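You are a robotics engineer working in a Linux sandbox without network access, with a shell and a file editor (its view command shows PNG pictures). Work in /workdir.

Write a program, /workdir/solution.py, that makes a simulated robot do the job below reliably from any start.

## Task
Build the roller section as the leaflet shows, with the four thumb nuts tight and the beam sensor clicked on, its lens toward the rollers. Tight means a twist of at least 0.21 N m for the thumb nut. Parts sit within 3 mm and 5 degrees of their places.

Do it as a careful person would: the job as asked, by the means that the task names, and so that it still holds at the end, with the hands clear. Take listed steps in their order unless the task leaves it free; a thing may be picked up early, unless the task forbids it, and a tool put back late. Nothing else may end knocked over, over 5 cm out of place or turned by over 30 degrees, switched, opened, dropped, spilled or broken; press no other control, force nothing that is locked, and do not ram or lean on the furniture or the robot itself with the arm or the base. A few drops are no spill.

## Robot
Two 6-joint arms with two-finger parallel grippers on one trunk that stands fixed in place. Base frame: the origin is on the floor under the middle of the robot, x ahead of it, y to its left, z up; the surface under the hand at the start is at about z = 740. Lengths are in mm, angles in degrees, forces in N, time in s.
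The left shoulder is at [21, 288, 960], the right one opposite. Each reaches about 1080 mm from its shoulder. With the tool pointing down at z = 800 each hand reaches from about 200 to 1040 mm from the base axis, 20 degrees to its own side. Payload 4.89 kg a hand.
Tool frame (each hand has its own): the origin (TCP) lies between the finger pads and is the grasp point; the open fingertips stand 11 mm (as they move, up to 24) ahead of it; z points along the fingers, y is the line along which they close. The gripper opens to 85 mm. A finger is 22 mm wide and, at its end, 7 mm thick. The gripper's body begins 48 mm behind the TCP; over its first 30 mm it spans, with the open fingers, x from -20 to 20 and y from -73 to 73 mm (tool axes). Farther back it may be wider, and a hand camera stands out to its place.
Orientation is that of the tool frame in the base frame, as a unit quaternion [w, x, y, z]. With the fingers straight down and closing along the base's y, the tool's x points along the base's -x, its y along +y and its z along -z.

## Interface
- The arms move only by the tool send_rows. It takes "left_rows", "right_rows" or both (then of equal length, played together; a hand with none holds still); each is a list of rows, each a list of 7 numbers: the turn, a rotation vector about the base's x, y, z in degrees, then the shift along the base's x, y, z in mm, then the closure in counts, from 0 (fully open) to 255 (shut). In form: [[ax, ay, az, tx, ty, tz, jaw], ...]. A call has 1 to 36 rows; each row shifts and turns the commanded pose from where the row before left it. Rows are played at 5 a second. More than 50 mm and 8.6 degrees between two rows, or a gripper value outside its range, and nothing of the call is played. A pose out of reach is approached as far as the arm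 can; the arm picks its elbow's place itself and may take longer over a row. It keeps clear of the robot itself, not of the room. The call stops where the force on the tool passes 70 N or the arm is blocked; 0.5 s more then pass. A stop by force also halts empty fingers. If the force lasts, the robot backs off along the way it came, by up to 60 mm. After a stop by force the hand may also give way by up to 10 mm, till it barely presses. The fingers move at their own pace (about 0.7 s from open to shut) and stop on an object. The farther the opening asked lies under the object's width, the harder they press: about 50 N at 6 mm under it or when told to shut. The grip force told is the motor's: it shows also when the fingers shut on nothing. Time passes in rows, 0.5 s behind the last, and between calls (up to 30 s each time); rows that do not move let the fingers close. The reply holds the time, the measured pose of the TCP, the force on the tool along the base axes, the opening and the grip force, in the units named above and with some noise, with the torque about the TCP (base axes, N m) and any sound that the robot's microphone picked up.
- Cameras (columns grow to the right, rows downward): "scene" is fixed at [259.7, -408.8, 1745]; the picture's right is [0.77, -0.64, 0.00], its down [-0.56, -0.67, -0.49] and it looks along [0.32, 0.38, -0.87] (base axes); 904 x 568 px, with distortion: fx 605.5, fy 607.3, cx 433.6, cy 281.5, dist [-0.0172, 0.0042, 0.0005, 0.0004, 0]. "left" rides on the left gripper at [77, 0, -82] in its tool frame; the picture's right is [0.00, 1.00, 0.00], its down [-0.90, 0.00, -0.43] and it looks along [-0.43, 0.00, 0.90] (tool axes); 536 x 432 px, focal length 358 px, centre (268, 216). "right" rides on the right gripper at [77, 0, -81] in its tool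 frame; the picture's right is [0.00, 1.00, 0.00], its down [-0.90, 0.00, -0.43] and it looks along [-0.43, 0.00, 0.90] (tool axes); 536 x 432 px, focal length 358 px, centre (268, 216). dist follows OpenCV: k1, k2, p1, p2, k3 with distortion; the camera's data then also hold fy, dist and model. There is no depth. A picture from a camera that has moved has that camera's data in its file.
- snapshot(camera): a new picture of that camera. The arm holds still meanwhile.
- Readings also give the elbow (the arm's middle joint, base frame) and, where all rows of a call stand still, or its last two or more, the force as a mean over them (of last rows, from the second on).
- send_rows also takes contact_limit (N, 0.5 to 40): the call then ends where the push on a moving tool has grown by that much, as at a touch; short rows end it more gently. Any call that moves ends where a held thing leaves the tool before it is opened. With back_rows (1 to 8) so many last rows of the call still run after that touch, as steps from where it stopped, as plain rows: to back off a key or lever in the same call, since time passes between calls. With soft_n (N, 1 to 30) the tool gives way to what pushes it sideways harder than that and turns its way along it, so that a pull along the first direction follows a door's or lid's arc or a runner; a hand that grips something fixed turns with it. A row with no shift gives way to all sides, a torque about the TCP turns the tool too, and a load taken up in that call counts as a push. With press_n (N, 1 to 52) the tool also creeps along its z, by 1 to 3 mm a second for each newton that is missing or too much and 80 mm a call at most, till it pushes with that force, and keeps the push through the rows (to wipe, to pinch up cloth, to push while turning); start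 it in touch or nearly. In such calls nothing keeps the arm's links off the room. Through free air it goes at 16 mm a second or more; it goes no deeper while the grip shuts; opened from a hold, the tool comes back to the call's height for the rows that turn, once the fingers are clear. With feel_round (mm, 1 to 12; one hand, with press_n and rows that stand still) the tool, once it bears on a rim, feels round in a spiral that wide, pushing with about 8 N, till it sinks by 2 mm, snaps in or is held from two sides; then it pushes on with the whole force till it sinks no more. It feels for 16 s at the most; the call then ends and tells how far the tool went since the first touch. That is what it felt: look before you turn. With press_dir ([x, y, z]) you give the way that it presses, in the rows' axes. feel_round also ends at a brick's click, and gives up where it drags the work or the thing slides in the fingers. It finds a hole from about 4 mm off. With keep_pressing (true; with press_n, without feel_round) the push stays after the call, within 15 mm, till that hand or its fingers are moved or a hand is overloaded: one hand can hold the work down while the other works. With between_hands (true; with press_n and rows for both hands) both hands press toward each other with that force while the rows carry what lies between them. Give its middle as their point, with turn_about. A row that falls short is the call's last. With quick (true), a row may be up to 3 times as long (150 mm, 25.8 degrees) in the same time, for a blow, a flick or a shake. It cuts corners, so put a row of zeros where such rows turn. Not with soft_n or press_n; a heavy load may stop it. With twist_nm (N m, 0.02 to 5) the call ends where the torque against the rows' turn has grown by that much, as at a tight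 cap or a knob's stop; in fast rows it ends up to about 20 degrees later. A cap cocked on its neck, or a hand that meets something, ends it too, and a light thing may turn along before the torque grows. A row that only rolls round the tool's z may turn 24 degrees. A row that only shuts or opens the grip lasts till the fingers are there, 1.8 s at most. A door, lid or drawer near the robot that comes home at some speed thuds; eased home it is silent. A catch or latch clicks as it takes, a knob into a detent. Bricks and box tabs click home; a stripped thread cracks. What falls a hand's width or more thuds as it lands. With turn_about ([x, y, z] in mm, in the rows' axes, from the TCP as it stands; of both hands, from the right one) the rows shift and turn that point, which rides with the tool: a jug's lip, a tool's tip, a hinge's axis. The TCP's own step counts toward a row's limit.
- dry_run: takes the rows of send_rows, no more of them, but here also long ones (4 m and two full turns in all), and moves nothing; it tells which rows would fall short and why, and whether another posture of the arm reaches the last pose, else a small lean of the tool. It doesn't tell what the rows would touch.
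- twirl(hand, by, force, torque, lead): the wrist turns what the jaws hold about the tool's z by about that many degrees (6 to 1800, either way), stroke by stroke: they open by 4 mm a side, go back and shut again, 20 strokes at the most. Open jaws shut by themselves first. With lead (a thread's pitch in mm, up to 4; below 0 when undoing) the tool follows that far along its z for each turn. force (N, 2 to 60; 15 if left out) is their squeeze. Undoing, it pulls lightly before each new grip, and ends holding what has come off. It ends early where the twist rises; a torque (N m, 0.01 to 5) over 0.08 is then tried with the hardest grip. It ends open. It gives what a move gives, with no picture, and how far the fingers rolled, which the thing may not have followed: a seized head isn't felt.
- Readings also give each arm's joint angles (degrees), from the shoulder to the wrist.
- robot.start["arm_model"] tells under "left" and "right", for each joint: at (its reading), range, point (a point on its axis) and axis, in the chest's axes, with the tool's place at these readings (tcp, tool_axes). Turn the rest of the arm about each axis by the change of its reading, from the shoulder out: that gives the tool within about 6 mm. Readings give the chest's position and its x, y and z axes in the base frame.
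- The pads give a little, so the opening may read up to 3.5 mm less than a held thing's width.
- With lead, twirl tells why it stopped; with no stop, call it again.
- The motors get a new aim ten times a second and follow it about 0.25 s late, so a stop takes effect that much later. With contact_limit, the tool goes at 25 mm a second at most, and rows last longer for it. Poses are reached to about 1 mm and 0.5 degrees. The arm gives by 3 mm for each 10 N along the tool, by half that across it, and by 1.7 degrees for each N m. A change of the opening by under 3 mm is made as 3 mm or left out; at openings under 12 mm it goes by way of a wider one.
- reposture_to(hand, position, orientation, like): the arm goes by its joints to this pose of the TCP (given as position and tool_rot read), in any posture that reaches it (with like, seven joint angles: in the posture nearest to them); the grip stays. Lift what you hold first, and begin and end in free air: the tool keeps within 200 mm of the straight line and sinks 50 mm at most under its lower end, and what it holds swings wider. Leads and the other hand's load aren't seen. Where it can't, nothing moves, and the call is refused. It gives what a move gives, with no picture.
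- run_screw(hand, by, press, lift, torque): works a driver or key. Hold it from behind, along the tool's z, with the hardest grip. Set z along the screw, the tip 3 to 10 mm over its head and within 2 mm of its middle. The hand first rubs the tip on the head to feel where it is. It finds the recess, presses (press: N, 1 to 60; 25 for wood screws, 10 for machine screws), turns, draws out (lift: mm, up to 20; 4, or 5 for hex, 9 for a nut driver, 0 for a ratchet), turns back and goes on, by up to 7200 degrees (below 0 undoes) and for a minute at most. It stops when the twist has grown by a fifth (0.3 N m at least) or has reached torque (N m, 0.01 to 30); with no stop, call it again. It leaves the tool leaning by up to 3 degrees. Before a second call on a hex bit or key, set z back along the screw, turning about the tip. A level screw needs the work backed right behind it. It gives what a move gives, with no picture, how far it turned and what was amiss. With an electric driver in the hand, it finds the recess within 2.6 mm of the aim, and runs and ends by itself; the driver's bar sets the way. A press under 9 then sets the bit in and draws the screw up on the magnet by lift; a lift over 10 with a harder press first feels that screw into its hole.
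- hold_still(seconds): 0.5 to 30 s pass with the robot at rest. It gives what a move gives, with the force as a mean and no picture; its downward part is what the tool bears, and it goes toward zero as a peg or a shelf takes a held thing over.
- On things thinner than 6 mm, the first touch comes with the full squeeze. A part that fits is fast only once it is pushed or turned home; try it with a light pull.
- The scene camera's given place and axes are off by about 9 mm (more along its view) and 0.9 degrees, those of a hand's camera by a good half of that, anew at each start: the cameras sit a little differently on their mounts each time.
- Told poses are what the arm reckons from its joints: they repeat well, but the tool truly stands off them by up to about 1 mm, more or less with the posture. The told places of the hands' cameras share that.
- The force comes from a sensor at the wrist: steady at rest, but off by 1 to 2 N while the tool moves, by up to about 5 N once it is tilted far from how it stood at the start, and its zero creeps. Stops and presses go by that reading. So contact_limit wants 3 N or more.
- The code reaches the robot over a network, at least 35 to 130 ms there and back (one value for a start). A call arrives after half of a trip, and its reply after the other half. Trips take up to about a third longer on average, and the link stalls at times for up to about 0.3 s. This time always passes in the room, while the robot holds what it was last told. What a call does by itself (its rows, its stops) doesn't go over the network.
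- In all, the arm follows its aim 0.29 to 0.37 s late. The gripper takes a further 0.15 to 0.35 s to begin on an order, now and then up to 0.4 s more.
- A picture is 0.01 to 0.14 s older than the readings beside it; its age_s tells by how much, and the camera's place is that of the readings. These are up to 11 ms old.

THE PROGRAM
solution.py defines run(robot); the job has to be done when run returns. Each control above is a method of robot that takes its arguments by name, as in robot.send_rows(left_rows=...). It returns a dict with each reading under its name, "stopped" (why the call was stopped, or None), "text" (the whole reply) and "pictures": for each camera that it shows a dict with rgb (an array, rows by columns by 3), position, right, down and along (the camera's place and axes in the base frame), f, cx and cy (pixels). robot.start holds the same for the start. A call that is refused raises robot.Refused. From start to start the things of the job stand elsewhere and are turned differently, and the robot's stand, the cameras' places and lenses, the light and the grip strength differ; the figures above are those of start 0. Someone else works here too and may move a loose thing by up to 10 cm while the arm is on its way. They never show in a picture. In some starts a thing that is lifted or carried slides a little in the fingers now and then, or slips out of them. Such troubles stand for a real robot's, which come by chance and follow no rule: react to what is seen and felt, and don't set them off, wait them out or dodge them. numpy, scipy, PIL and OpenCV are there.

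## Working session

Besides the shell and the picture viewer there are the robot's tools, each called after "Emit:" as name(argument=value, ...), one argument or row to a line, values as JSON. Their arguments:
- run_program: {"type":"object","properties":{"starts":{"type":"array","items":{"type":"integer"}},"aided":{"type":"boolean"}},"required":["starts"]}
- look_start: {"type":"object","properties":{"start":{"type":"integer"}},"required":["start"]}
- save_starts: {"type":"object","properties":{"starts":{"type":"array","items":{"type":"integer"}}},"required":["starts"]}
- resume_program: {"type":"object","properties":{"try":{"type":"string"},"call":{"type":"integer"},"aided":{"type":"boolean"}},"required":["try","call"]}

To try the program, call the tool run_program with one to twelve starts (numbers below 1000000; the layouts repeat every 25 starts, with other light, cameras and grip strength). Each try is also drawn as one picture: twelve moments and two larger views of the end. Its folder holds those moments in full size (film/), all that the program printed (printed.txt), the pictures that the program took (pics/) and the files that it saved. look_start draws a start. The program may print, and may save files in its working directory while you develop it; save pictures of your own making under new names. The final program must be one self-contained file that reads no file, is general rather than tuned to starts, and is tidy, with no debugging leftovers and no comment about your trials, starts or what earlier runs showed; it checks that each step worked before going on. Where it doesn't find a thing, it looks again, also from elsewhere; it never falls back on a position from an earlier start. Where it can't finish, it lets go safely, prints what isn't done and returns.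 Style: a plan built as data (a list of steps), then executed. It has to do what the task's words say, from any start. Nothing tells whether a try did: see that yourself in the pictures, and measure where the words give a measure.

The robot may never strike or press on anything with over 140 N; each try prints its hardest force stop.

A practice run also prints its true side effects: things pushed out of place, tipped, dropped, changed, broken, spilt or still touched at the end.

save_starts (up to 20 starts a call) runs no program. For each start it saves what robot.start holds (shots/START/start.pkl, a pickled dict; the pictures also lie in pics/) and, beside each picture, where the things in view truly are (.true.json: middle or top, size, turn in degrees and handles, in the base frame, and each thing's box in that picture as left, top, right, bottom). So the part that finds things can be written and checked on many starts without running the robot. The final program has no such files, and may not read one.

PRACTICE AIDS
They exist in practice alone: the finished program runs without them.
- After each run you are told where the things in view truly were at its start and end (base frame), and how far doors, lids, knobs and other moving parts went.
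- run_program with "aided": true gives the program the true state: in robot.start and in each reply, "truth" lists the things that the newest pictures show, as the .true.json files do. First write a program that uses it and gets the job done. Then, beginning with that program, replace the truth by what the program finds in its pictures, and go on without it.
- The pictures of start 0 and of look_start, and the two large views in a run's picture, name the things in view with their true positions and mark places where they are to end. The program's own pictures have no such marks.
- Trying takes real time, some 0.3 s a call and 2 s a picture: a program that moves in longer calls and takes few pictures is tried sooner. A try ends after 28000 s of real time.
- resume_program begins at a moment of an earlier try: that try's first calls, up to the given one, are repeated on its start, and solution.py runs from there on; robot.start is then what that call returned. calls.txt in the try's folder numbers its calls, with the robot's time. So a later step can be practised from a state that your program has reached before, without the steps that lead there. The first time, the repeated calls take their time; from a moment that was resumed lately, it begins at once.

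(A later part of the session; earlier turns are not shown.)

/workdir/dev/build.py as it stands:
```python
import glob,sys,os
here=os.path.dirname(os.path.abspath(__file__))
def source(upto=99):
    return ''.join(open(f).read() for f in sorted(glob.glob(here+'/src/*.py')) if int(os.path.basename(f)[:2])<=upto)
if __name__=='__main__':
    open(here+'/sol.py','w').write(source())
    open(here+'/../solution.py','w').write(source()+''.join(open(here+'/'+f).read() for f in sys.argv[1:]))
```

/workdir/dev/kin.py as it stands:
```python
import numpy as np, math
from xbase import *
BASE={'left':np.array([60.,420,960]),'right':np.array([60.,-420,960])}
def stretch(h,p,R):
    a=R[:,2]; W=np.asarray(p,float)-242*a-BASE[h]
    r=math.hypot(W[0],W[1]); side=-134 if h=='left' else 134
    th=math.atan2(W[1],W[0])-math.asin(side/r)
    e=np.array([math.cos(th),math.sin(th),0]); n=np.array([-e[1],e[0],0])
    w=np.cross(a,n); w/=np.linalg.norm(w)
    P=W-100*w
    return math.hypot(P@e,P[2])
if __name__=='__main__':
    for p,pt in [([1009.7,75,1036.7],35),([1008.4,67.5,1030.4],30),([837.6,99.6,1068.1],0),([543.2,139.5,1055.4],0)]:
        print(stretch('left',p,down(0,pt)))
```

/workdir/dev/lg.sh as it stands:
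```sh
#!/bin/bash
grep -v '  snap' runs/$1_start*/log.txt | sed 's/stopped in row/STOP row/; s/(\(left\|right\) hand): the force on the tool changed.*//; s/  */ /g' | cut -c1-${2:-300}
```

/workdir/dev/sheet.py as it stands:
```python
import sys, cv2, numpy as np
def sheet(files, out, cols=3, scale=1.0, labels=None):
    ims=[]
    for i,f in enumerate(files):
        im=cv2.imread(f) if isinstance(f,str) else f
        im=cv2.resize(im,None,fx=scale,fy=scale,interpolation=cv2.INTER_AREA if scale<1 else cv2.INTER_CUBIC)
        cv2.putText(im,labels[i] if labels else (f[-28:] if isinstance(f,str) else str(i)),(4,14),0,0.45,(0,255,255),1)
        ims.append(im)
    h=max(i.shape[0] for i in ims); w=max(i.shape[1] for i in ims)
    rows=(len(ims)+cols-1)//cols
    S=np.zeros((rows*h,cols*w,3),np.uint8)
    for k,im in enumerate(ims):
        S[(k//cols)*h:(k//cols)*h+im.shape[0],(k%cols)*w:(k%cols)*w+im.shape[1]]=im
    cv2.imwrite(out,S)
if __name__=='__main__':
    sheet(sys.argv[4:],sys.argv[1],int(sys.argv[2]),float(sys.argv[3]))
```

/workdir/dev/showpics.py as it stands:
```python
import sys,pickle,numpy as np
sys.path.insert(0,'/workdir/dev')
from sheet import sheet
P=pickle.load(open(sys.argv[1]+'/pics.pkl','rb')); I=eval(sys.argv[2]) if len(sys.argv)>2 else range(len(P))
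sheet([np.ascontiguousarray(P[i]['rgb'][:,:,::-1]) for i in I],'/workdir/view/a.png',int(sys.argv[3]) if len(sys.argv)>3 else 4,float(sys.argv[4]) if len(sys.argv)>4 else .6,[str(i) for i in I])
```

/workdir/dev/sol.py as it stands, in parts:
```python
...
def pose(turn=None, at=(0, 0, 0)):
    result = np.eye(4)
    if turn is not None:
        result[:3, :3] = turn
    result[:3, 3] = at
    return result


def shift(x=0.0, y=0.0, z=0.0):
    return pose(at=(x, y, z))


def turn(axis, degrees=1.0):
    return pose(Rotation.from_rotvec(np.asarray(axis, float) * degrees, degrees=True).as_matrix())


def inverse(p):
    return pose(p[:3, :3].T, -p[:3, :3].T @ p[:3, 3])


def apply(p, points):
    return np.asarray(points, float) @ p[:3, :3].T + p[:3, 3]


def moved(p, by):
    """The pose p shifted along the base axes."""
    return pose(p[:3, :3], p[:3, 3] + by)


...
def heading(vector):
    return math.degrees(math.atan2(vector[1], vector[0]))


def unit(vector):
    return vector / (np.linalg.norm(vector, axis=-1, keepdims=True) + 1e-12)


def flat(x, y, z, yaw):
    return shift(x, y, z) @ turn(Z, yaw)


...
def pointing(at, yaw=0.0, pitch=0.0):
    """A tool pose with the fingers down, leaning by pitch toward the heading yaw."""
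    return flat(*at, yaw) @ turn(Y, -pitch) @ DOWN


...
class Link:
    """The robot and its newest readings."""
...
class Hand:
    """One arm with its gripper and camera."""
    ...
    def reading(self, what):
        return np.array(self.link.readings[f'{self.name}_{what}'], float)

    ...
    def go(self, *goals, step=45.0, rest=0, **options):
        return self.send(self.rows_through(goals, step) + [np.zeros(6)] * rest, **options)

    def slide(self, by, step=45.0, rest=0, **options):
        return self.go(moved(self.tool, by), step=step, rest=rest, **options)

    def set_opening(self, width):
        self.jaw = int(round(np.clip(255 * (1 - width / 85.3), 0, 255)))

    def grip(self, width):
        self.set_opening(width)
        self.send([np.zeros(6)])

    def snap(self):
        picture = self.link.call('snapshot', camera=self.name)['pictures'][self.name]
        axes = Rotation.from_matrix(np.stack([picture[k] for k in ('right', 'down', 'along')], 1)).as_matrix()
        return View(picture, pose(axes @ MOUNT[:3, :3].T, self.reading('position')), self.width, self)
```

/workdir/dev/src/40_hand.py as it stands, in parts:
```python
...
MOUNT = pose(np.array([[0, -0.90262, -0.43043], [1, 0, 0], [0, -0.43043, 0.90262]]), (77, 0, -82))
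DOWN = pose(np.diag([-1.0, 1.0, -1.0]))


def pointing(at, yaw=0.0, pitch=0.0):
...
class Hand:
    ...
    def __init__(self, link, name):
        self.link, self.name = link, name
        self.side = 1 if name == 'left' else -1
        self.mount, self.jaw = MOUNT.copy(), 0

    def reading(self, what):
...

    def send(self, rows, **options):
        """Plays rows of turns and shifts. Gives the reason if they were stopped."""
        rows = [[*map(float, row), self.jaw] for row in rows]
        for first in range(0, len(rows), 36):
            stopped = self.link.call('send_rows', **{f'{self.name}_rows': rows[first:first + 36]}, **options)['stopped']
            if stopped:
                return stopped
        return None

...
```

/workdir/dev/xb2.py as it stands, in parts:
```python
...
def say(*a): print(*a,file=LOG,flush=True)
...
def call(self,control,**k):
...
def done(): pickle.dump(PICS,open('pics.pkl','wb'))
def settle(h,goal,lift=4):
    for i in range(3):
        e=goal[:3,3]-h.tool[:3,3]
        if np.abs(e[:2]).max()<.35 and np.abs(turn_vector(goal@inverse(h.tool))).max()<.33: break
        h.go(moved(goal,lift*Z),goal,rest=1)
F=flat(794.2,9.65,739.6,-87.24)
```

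View /workdir/view/a.png

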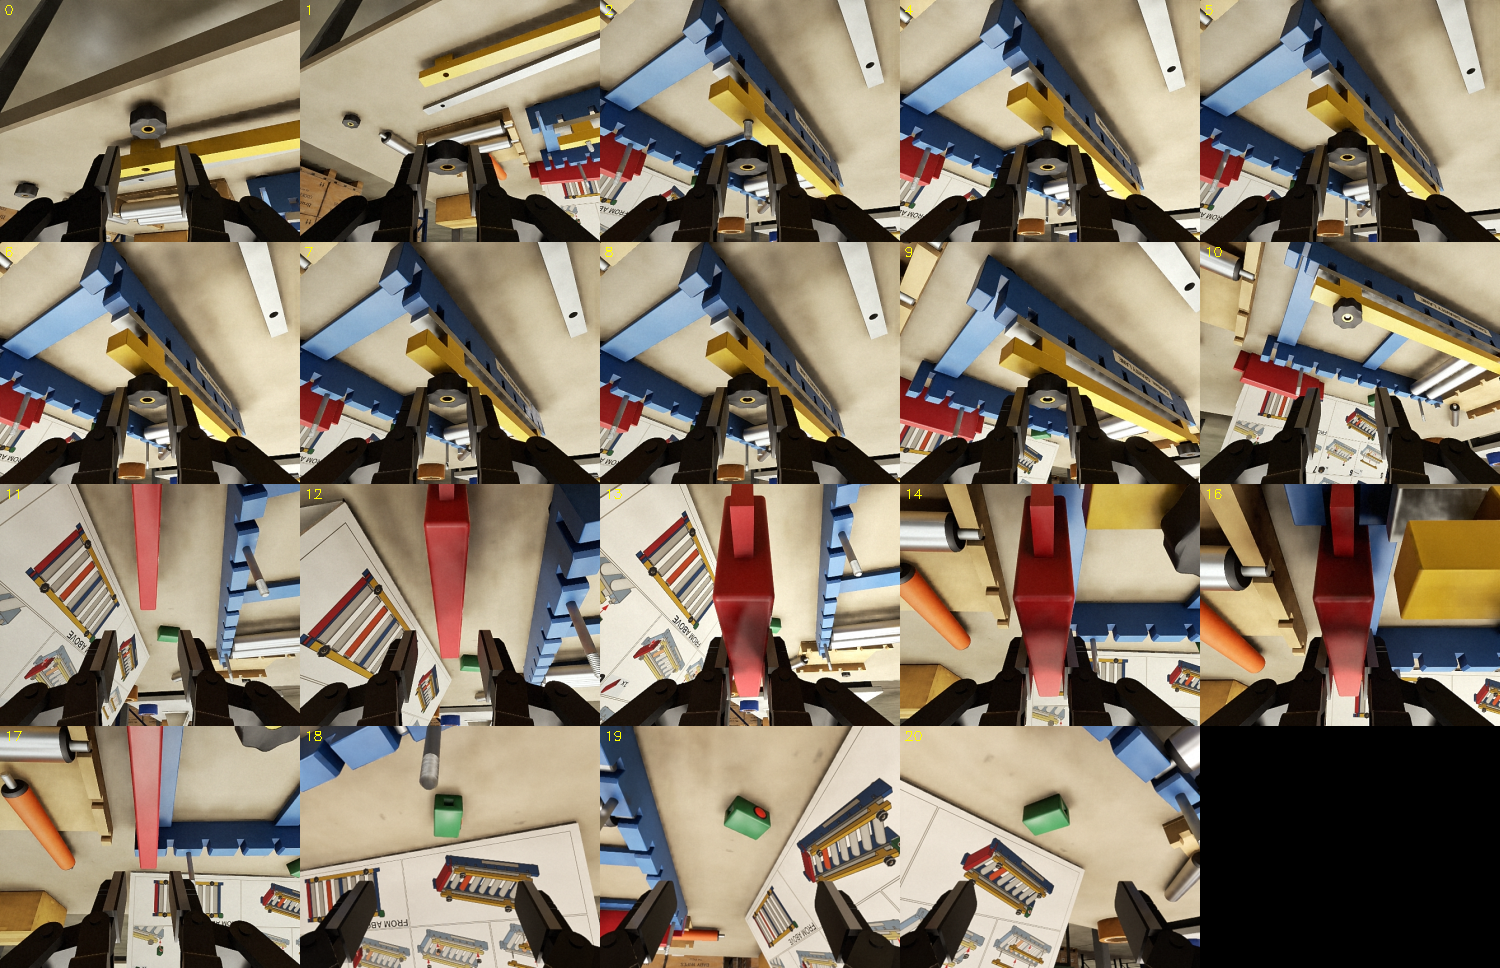

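```bash
cd /workdir && tail -3 runs/014_start0/calls.txt; cat > dev/x12.py <<'EOF'

def run(robot):
    link=Link(robot); L,R=Hand(link,'left'),Hand(link,'right')
    S=flat(972,107.8,739.6+11,-24)@turn(Y,90)
    def carry(S,g,S2,push=False):
        G=inverse(S)@g
        L.set_opening(42); L.go(moved(g,130*Z)); L.go(moved(g,35*Z),rest=1); L.snap(); L.go(g,step=5,contact_limit=6,rest=1); L.grip(0); L.slide(130*Z,rest=1); L.snap()
        t=S2@G; L.go(moved(t,130*Z),rest=1)
        if push: return t
        L.go(moved(t,10*Z),rest=1); L.slide(-13*Z,step=2,contact_limit=4); L.snap(); link.call('snapshot',camera='scene'); L.grip(40); L.slide(60*Z,rest=1); L.snap(); L.slide(70*Z)
    S2=flat(600,300,739.6+11,90)@turn(Y,90)
    carry(S,pointing(S[:3,3],-24,25)@shift(z=-19),S2)
    S3=flat(600,300,739.6+20,90)
    carry(S2,pointing(S2[:3,3]+[0,8,0],-90,35)@shift(z=-21),S3)
    S4=F@flat(-177,84.5,46+20,180)
    t=carry(S3,pointing(S3[:3,3]+[0,0,2],-90,0)@shift(z=-23),S4,True)
    g=moved(t,16*Z); L.go(g,rest=1); settle(L,g); L.snap()
    for i in range(16):
        L.slide(-2*Z,rest=2)
        if L.reading('mean force')[2]>50: break
    L.snap(); L.slide(6*Z,rest=2); L.slide(2*Z,rest=2);L.slide(2*Z,rest=2);L.slide(2*Z,rest=2); L.grip(40); L.slide(80*Z,rest=1); L.snap()
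    L.go(pointing(apply(F,[-177,40,150]),0,30),rest=1); L.snap()
    done()
EOF
python3 dev/build.py xb2.py x12.py
```

```text
304 682.3 s snapshot
305 686.5 s send_rows
306 686.6 s snapshot
```

Emit:
resume_program(
  try="014_start0",
  call=305,
  aided=true,
)

```text
start 0: the program ran to its end; ended at 781 s after 68 calls; force stops 0; side effects: none; picture: runs/015_start0/film.png
truly, at the start (base frame, mm): roller frame middle [794.0, 9.0, 787.0], turned -87.0 degrees; lane roller middle [789.0, 322.0, 764.0], turned -95.0 degrees; lane roller middle [845.0, 317.0, 764.0], turned -95.0 degrees; lane roller middle [945.0, 363.0, 755.0], turned 53.0 degrees; lane roller middle [557.0, 217.0, 752.0], turned 92.0 degrees; lane roller middle [772.0, -299.0, 764.0], turned -89.0 degrees; brake roller middle [892.0, -289.0, 757.0], turned 3.0 degrees; lane roller middle [745.0, -436.0, 752.0], turned 5.0 degrees; lane roller middle [716.0, -300.0, 764.0], turned -89.0 degrees; keeper bar middle [648.0, 180.0, 744.0], turned -84.0 degrees; guide rail middle [510.0, 299.0, 754.0], turned -90.0 degrees; keeper bar middle [629.0, -179.0, 744.0], turned 96.0 degrees; guide rail middle [574.0, -138.0, 754.0], turned -92.0 degrees; end stop middle [967.0, -123.0, 768.0], turned -11.0 degrees; thumb nut middle [570.0, 439.0, 748.0], turned -86.0 degrees; thumb nut middle [531.0, -243.0, 748.0], turned 178.0 degrees
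truly, at the end (base frame, mm): roller frame middle [794.0, 9.0, 787.0], turned -87.0 degrees; lane roller middle [787.0, 156.0, 776.0], turned 3.0 degrees; lane roller middle [789.0, 114.0, 776.0], turned 3.0 degrees; lane roller middle [945.0, 363.0, 755.0], turned 53.0 degrees; lane roller middle [557.0, 217.0, 752.0], turned 92.0 degrees; lane roller middle [772.0, -299.0, 764.0], turned -89.0 degrees; brake roller middle [892.0, -289.0, 757.0], turned 3.0 degrees; lane roller middle [745.0, -436.0, 752.0], turned 5.0 degrees; lane roller middle [716.0, -300.0, 764.0], turned -89.0 degrees; keeper bar middle [710.0, 5.0, 790.0], turned -87.0 degrees; guide rail middle [710.0, 5.0, 808.0], turned -87.0 degrees; keeper bar middle [629.0, -179.0, 744.0], turned 96.0 degrees; guide rail middle [574.0, -138.0, 754.0], turned -92.0 degrees; end stop middle [804.0, -165.0, 784.0], turned -87.0 degrees; thumb nut middle [704.0, 131.0, 830.0], turned -78.0 degrees; thumb nut middle [716.0, -121.0, 830.0], turned 145.0 degrees
```

```bash
cd /workdir; dev/lg.sh 015 260 | sed 's/^send_ //; s/\[0. 0. 0. 0. 0. 0.\]/0/' | awk '/STOP/ || /^l 0/ || NR>27'; python3 dev/showpics.py runs/015_start0 "[i for i in range(len(P)) if P[i]['name']!='scene']" 5 0.56; python3 - <<'EOF'
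import pickle,cv2,numpy as np
P=pickle.load(open('/workdir/runs/015_start0/pics.pkl','rb'))+pickle.load(open('/workdir/runs/014_start0/pics.pkl','rb'))
S=[p['rgb'][:,:,::-1] for p in P if p['name']=='scene']
crops=[S[0][60:260,200:460],S[1][60:260,200:460],S[2][150:350,440:700],S[3][150:350,440:700]]
cv2.imwrite('/workdir/view/b.png',cv2.resize(np.vstack([np.hstack(crops[:2]),np.hstack(crops[2:])]),None,fx=2.2,fy=2.2,interpolation=cv2.INTER_CUBIC))
EOF
```

```text
l [ 0.1 -0.4 0. -0.3 0.2 -34.8] {'contact_limit': 6} -> [964.4, 111.2, 776.7] t 693.0 F [0.4, 0.6, -0.5] T [-0.1, -0.01, -0.07] w 42.1 0.1 STOP row 8 
l 0 -> [964.3, 111.2, 777.2] t 694.6 F [0.12, 0.72, -0.08] T [-0.09, -0.05, -0.06] w 25.9 49.8
l [ 0. 0. 0. 0. 0. -13.] {'contact_limit': 4} -> [600.4, 292.3, 777.4] t 703.1 F [2.0, -0.6, 0.6] T [0.07, 0.16, 0.1] w 25.9 50.3 STOP row 3 
l 0 -> [600.3, 292.3, 777.4] t 704.8 F [1.78, -0.53, 0.12] T [0.05, 0.17, 0.09] w 40.0 0.3
l 0 -> [600.2, 320.2, 768.1] t 719.1 F [-1.1, 0.4, 0.13] T [-0.08, -0.09, 0.08] w 25.9 50.0
l [ 0. 0. 0. 0. 0. -13.] {'contact_limit': 4} -> [600.4, 282.9, 779.3] t 728.0 F [3.3, -0.6, 1.4] T [-0.03, 0.22, 0.36] w 25.9 49.7 STOP row 7 
l 0 -> [600.4, 282.9, 779.2] t 729.7 F [3.43, -0.46, 0.49] T [-0.09, 0.2, 0.34] w 40.7 0.0
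l 0 -> [599.7, 300.1, 784.9] t 740.4 F [0.38, -0.01, 0.36] T [-0.02, 0.1, 0.01] w 25.9 49.3
l [ -0.2 -0.3 2.4 269.7 -109.5 45.9] -> [869.6, 191.0, 960.6] t 744.5 F [0.2, 0.3, -0.7] T [-0.04, 0.04, 0.0] w 25.9 49.8
l [ 0.2 -0.1 0.5 0.5 -0.5 -114. ] -> [870.0, 190.4, 847.0] t 746.1 F [0.6, -0.3, -0.2] T [0.05, 0.08, -0.01] w 25.9 50.0
l [ 0. 0. 0. 0. 0. -2.] -> [870.1, 190.5, 844.8] t 747.6 F [0.27, -0.4, -0.08] T [0.08, 0.0, -0.02] w 25.9 49.5
l [ 0. 0. 0. 0. 0. -2.] -> [870.1, 190.5, 842.7] t 749.0 F [0.43, -0.18, -0.19] T [0.1, 0.05, -0.02] w 25.9 50.0
l [ 0. 0. 0. 0. 0. -2.] -> [870.2, 190.5, 841.1] t 750.5 F [0.11, 0.29, 0.6] T [-0.01, 0.09, -0.01] w 25.9 50.1
l [ 0. 0. 0. 0. 0. -2.] -> [869.9, 190.5, 838.9] t 751.9 F [0.06, -0.09, -0.01] T [0.01, 0.08, 0.0] w 25.9 49.5
l [ 0. 0. 0. 0. 0. -2.] -> [870.1, 190.4, 836.9] t 753.3 F [-0.03, -0.18, 0.2] T [0.01, 0.05, 0.0] w 25.9 49.6
l [ 0. 0. 0. 0. 0. -2.] -> [869.9, 190.4, 834.8] t 754.7 F [0.42, -0.16, 0.07] T [0.04, 0.06, 0.0] w 25.9 50.0
l [ 0. 0. 0. 0. 0. -2.] -> [869.9, 190.5, 832.5] t 756.1 F [0.48, -0.12, -0.04] T [-0.01, 0.05, 0.01] w 25.9 50.4
l [ 0. 0. 0. 0. 0. -2.] -> [870.0, 190.5, 832.1] t 757.5 F [0.08, -0.04, 2.61] T [0.0, 0.09, 0.01] w 25.9 49.9
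l [ 0. 0. 0. 0. 0. -2.] -> [870.0, 190.5, 832.0] t 758.9 F [-0.57, 0.13, 5.5] T [0.01, 0.16, 0.01] w 25.9 49.3
l [ 0. 0. 0. 0. 0. -2.] -> [870.0, 190.5, 832.0] t 760.3 F [-1.47, 0.32, 9.07] T [0.07, 0.18, 0.0] w 25.9 49.9
l [ 0. 0. 0. 0. 0. -2.] -> [869.9, 190.5, 832.0] t 761.7 F [-2.39, 0.49, 12.66] T [0.07, 0.23, 0.0] w 25.9 49.6
l [ 0. 0. 0. 0. 0. -2.] -> [869.9, 190.4, 832.0] t 763.1 F [-3.24, 0.74, 16.23] T [0.02, 0.25, -0.01] w 25.9 49.8
l [ 0. 0. 0. 0. 0. -2.] -> [869.9, 190.4, 832.0] t 764.5 F [-4.12, 0.93, 19.81] T [0.04, 0.31, -0.01] w 25.9 49.9
l [ 0. 0. 0. 0. 0. -2.] -> [869.9, 190.4, 831.9] t 765.9 F [-5.02, 1.12, 23.4] T [0.08, 0.31, -0.01] w 25.9 50.3
l [ 0. 0. 0. 0. 0. -2.] -> [869.8, 190.3, 831.9] t 767.3 F [-5.93, 1.24, 26.94] T [0.08, 0.37, 0.01] w 25.9 49.8
l [ 0. 0. 0. 0. 0. -2.] -> [869.9, 190.7, 830.9] t 768.7 F [-6.63, 1.82, 29.49] T [0.08, 0.48, 0.0] w 25.9 49.7 heard: snap
l [0. 0. 0. 0. 0. 6.] -> [869.9, 190.7, 830.9] t 770.2 F [-3.86, 0.95, 19.08] T [0.0, 0.33, 0.0] w 25.9 50.0
l [0. 0. 0. 0. 0. 2.] -> [869.9, 190.7, 830.9] t 771.6 F [-2.82, 0.76, 15.02] T [0.03, 0.26, 0.0] w 25.9 49.7
l [0. 0. 0. 0. 0. 2.] -> [869.9, 190.7, 830.9] t 773.0 F [-1.98, 0.46, 11.35] T [0.02, 0.25, -0.01] w 25.9 49.9
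l [0. 0. 0. 0. 0. 2.] -> [869.9, 190.7, 830.9] t 774.4 F [-1.17, 0.22, 7.77] T [0.02, 0.15, 0.0] w 25.9 49.8
l 0 -> [869.9, 190.7, 830.9] t 776.2 F [0.48, -0.18, 0.32] T [0.03, 0.06, 0.0] w 40.7 0.0
l [ 0. 0. 0. 0. 0. 80.] -> [870.2, 190.2, 906.5] t 777.6 F [0.4, -0.1, -0.9] T [0.02, 0.06, -0.02] w 40.7 0.0
l [-23. -23.8 85. -44.6 -1.8 -16.9] -> [826.0, 188.3, 890.5] t 781.1 F [0.3, 0.7, 0.6] T [-0.06, 0.01, -0.08] w 40.7 0.2
```

View /workdir/view/a.png

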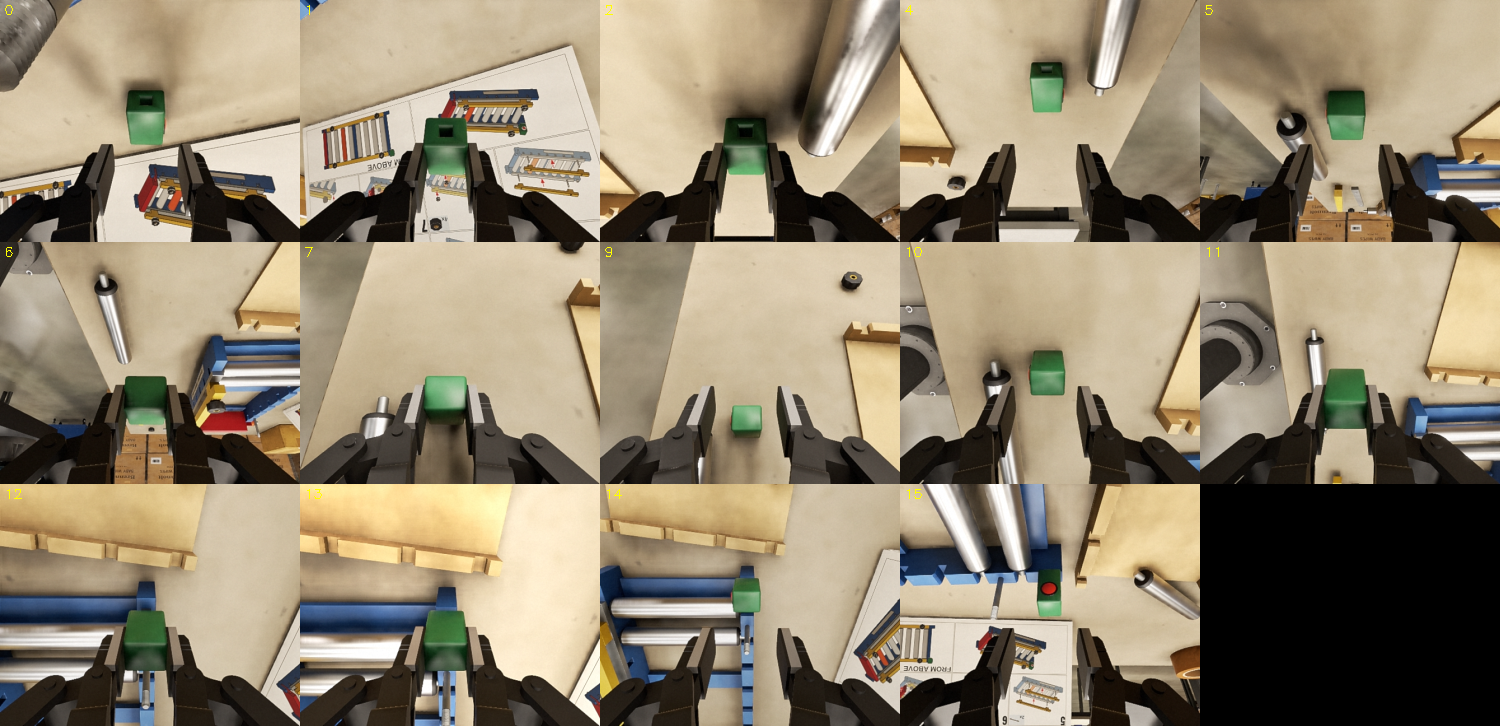

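View /workdir/view/b.png

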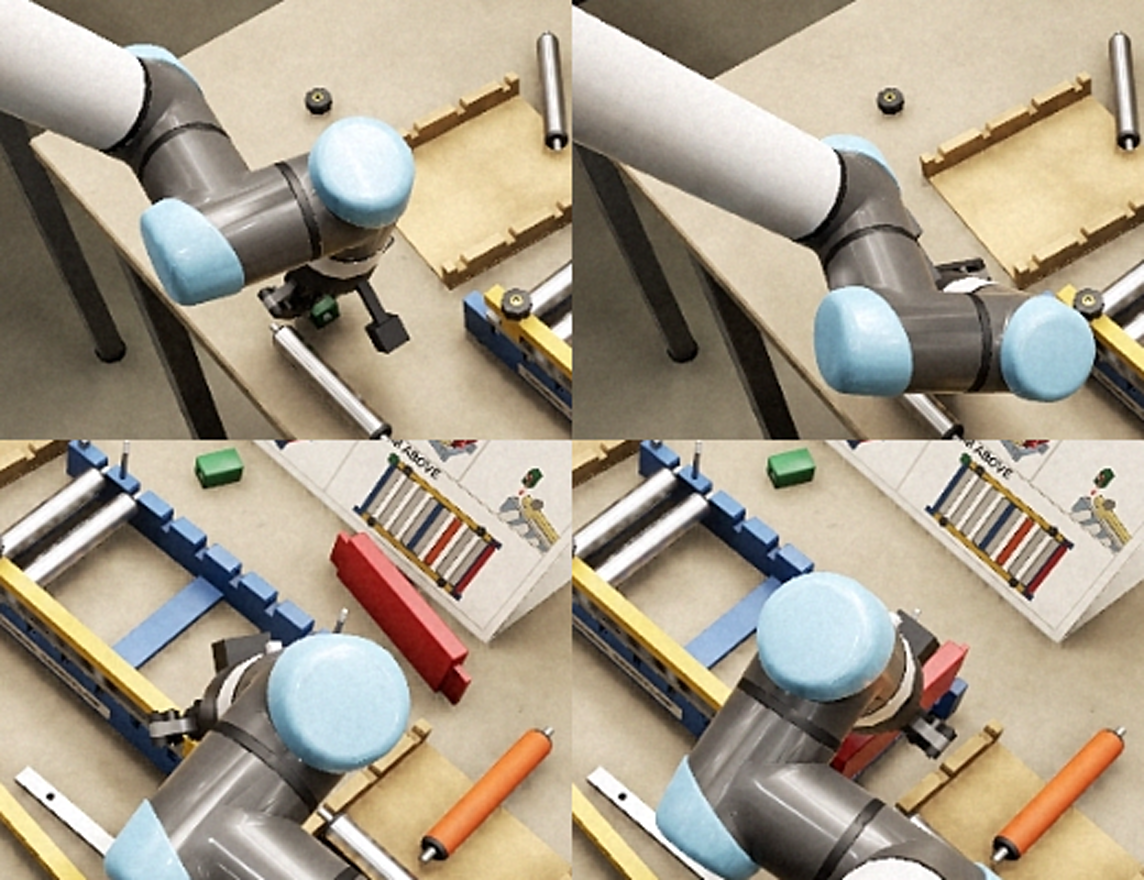

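```bash
cd /workdir/dev && cat > r1.py <<'EOF'
import json,glob,sys
from build import source
exec(source(40))
from kin import stretch
def things(s):
    T={}
    for c in ('scene','left','right'):
        for t in json.load(open(f'../shots/{s}/pics/000_{c}.true.json'))['things']: T[(t['name'],*t['centre'])]=t
    return list(T.values())
if __name__=='__main__':
  names=set()
  for s in range(20):
    T=things(s); names|={t['name'] for t in T}
    f=[t for t in T if t['name']=='roller frame'][0]; F=flat(*f['centre'][:2],740,f['yaw'])
    out=[]
    for off,p in ((46,0),(88,0),(46,20),(88,20),(46,35),(88,35)):
        best=1e9
        for h,sg in (('left',-1),('right',1)):
            g=pointing(apply(F,[sg*off,84.5,47+11*math.sin(math.radians(p))]),f['yaw']+(0 if sg<0 else 180),p)@shift(z=-24)
            best=min(best,stretch(h,g[:3,3]+[0,0,55],g[:3,:3]))
        out.append(round(best))
    st=[t for t in T if t['name']=='end stop']; so=[]
    if st:
      st=st[0]; S=flat(*st['centre'],st['yaw']+90)
      for off,p,r in ((0,0,0),(40,0,0),(40,30,0),(55,45,0),(40,30,15)):
        best=1e9
        for h in ('left','right'):
          for fl in (0,180):
           for rr in (r,-r):
            g=S@turn(Z,fl)@turn(X,rr)@pointing([-off,0,12],0,p)@shift(z=-24); best=min(best,stretch(h,g[:3,3]+[0,0,20],g[:3,:3]))
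        so.append(round(best))
      so=[st['centre'][:2],st['yaw'],so]
    print(s,f['centre'][:2],f['yaw'],out,so,[(t['name'],apply(inverse(F),t['centre']).round().tolist(),t['size'],t['yaw']) for t in T if t['name'] not in('roller frame','lane roller','brake roller','keeper bar','guide rail','end stop','thumb nut')])
  print(names)
EOF
python3 r1.py
```

```text
0 [794.0, 9.0] -87.0 [796, 778, 756, 741, 730, 719] [[967.0, -123.0], -11.0, [852, 833, 776, 753, 720]] []
1 [712.0, -35.0] -87.0 [719, 704, 687, 677, 664, 649] [[929.0, -58.0], -178.0, [839, 825, 788, 776, 727]] []
2 [765.0, 85.0] -90.0 [745, 731, 715, 707, 698, 693] [[976.0, 77.0], 175.0, [875, 865, 840, 823, 778]] []
3 [763.0, 58.0] -88.0 [750, 734, 715, 703, 693, 685] [[931.0, 117.0], -173.0, [819, 802, 752, 733, 695]] []
4 [749.0, -91.0] -97.0 [719, 701, 679, 665, 654, 644] [[934.0, -261.0], 165.0, [785, 769, 721, 704, 663]] []
5 [788.0, 68.0] -88.0 [770, 754, 736, 725, 716, 708] [[937.0, -222.0], 4.0, [796, 791, 784, 790, 718]] []
6 [791.0, 38.0] -84.0 [778, 759, 736, 721, 709, 697] [[962.0, 34.0], 3.0, [878, 861, 811, 791, 754]] []
7 [864.0, 21.0] -85.0 [853, 835, 813, 799, 788, 777] [[1049.0, -32.0], -150.0, [960, 952, 849, 805, 816]] []
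8 [776.0, 39.0] -91.0 [773, 758, 741, 730, 721, 714] [[919.0, -44.0], -2.0, [835, 818, 769, 751, 711]] []
9 [765.0, 34.0] -91.0 [765, 750, 732, 721, 712, 704] [[961.0, -207.0], -17.0, [823, 803, 744, 720, 689]] []
10 [725.0, -25.0] -90.0 [731, 714, 694, 681, 671, 662] [[876.0, -98.0], 2.0, [774, 762, 728, 719, 666]] []
11 [852.0, -38.0] -86.0 [847, 836, 822, 807, 795, 782] [[1027.0, -78.0], -176.0, [923, 913, 888, 877, 825]] []
12 [725.0, 25.0] -90.0 [731, 714, 694, 681, 671, 662] [[881.0, -54.0], 3.0, [796, 782, 745, 731, 684]] []
13 [714.0, 12.0] -95.0 [730, 709, 682, 664, 651, 636] [[890.0, 64.0], 7.0, [800, 781, 722, 698, 666]] []
14 [780.0, 22.0] -94.0 [787, 774, 750, 733, 721, 707] [[941.0, -199.0], -12.0, [805, 788, 739, 720, 681]] []
15 [840.0, 31.0] -96.0 [841, 829, 803, 786, 774, 759] [[975.0, -85.0], 0.0, [872, 859, 822, 811, 762]] []
16 [880.0, 79.0] -89.0 [854, 841, 826, 817, 809, 803] [[1048.0, 22.0], 152.0, [963, 948, 849, 806, 813]] []
17 [774.0, 41.0] -90.0 [769, 754, 735, 725, 715, 707] [[976.0, -77.0], 5.0, [875, 865, 840, 823, 778]] []
18 [830.0, -27.0] -90.0 [826, 811, 793, 782, 773, 765] [[1006.0, -367.0], -169.0, [845, 840, 833, 837, 772]] []
19 [822.0, 132.0] -90.0 [784, 774, 761, 755, 749, 746] [[986.0, 81.0], 16.0, [883, 860, 788, 758, 738]] []
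{'guide rail', 'roller frame', 'end stop', 'lane roller', 'brake roller', 'thumb nut', 'keeper bar'}
```

```bash
cd /workdir && python3 - <<'EOF'
p='dev/src/40_hand.py'; s=open(p).read()
s=s.replace('''    def send(self, rows''','''    def posture(self, tool):
        """How far the arm is stretched at a tool pose, and how far its wrist is rolled and bent."""
        wrist = tool[:3, 3] - HAND_LENGTH * tool[:3, 2] - self.base
        aside = math.asin(min(1.0, ARM_OFFSET / math.hypot(*wrist[:2])))
        bearing = math.atan2(wrist[1], wrist[0]) + self.side * aside
        ahead = np.array([math.cos(bearing), math.sin(bearing), 0])
        across = np.array([-ahead[1], ahead[0], 0])
        link = unit(np.cross(tool[:3, 2], across))
        end = wrist - WRIST_LENGTH * link
        roll = heading((-link @ tool[:3, 0], -link @ tool[:3, 1]))
        return math.hypot(end @ ahead, end[2]), roll, math.degrees(math.asin(across @ tool[:3, 2]))

    def reaches(self, tool):
        stretch, roll, bend = self.posture(tool)
        return 230 < stretch <= FULL_STRETCH and abs(roll) < 168 and abs(bend) < 62 and tool[1, 3] * self.side > -230

    def pulled_in(self, tool):
        """The pose, shifted toward the arm's base as far as is needed to reach it."""
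        inward = unit((self.base - tool[:3, 3] + HAND_LENGTH * tool[:3, 2]) * (1, 1, 0))
        for _ in range(3):
            tool = moved(tool, inward * 1.1 * max(0.0, self.posture(tool)[0] - FULL_STRETCH + 1))
        return tool

    def looking_at(self, target, distance, yaw, pitch=0.0):
        """The tool pose at which the camera has the target in the middle of its picture."""
        tool = pointing((0, 0, 0), yaw, pitch)
        return moved(tool, target - apply(tool @ self.mount, distance * Z))

    def send(self, rows''')
s=s.replace('''        self.mount, self.jaw = MOUNT.copy(), 0
''','''        self.base = np.add(link.readings['chest position'], link.robot.start['arm_model'][name]['point'][0])
        self.mount, self.jaw = MOUNT.copy(), 0
''')
s=s.replace('''DOWN = pose(np.diag([-1.0, 1.0, -1.0]))
''','''DOWN = pose(np.diag([-1.0, 1.0, -1.0]))
HAND_LENGTH, WRIST_LENGTH, ARM_OFFSET, FULL_STRETCH = 242.0, 100.0, 134.0, 811.0
''')
open(p,'w').write(s)
EOF
cat > dev/x13.py <<'EOF'

def run(robot):
    link=Link(robot); H=[Hand(link,'left'),Hand(link,'right')]
    fr=[t for t in robot.start['truth'] if t['name']=='roller frame'][0]; F=flat(*fr['centre'][:2],740,fr['yaw'])
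    park=lambda h: pointing((450,480*h.side,1100))
    H[1].go(park(H[1]))
    for h in H:
        for x,y,z,p in ((450,480,1100,0),(740,480,1090,0),(880,330,1040,10),(720,130,1070,0),(470,130,1100,0)):
            g=pointing((x,y*h.side,z),0,p); h.go(g,rest=1); h.snap(); say(np.array(h.posture(g)),h.reading('joint angles'))
        for yaw,pitch,y in ((0,0,0),(75,-10,-40),(-75,20,-40)):
            g=h.pulled_in(h.looking_at(apply(F,[-50*h.side,y,40]),290,yaw*h.side,pitch)); h.go(g,rest=2); h.snap(); say(np.array(h.posture(g)),h.reading('joint angles'))
        h.go(park(h))
    done()
EOF
python3 dev/build.py xb2.py x13.py
```

```text
(no output)
```

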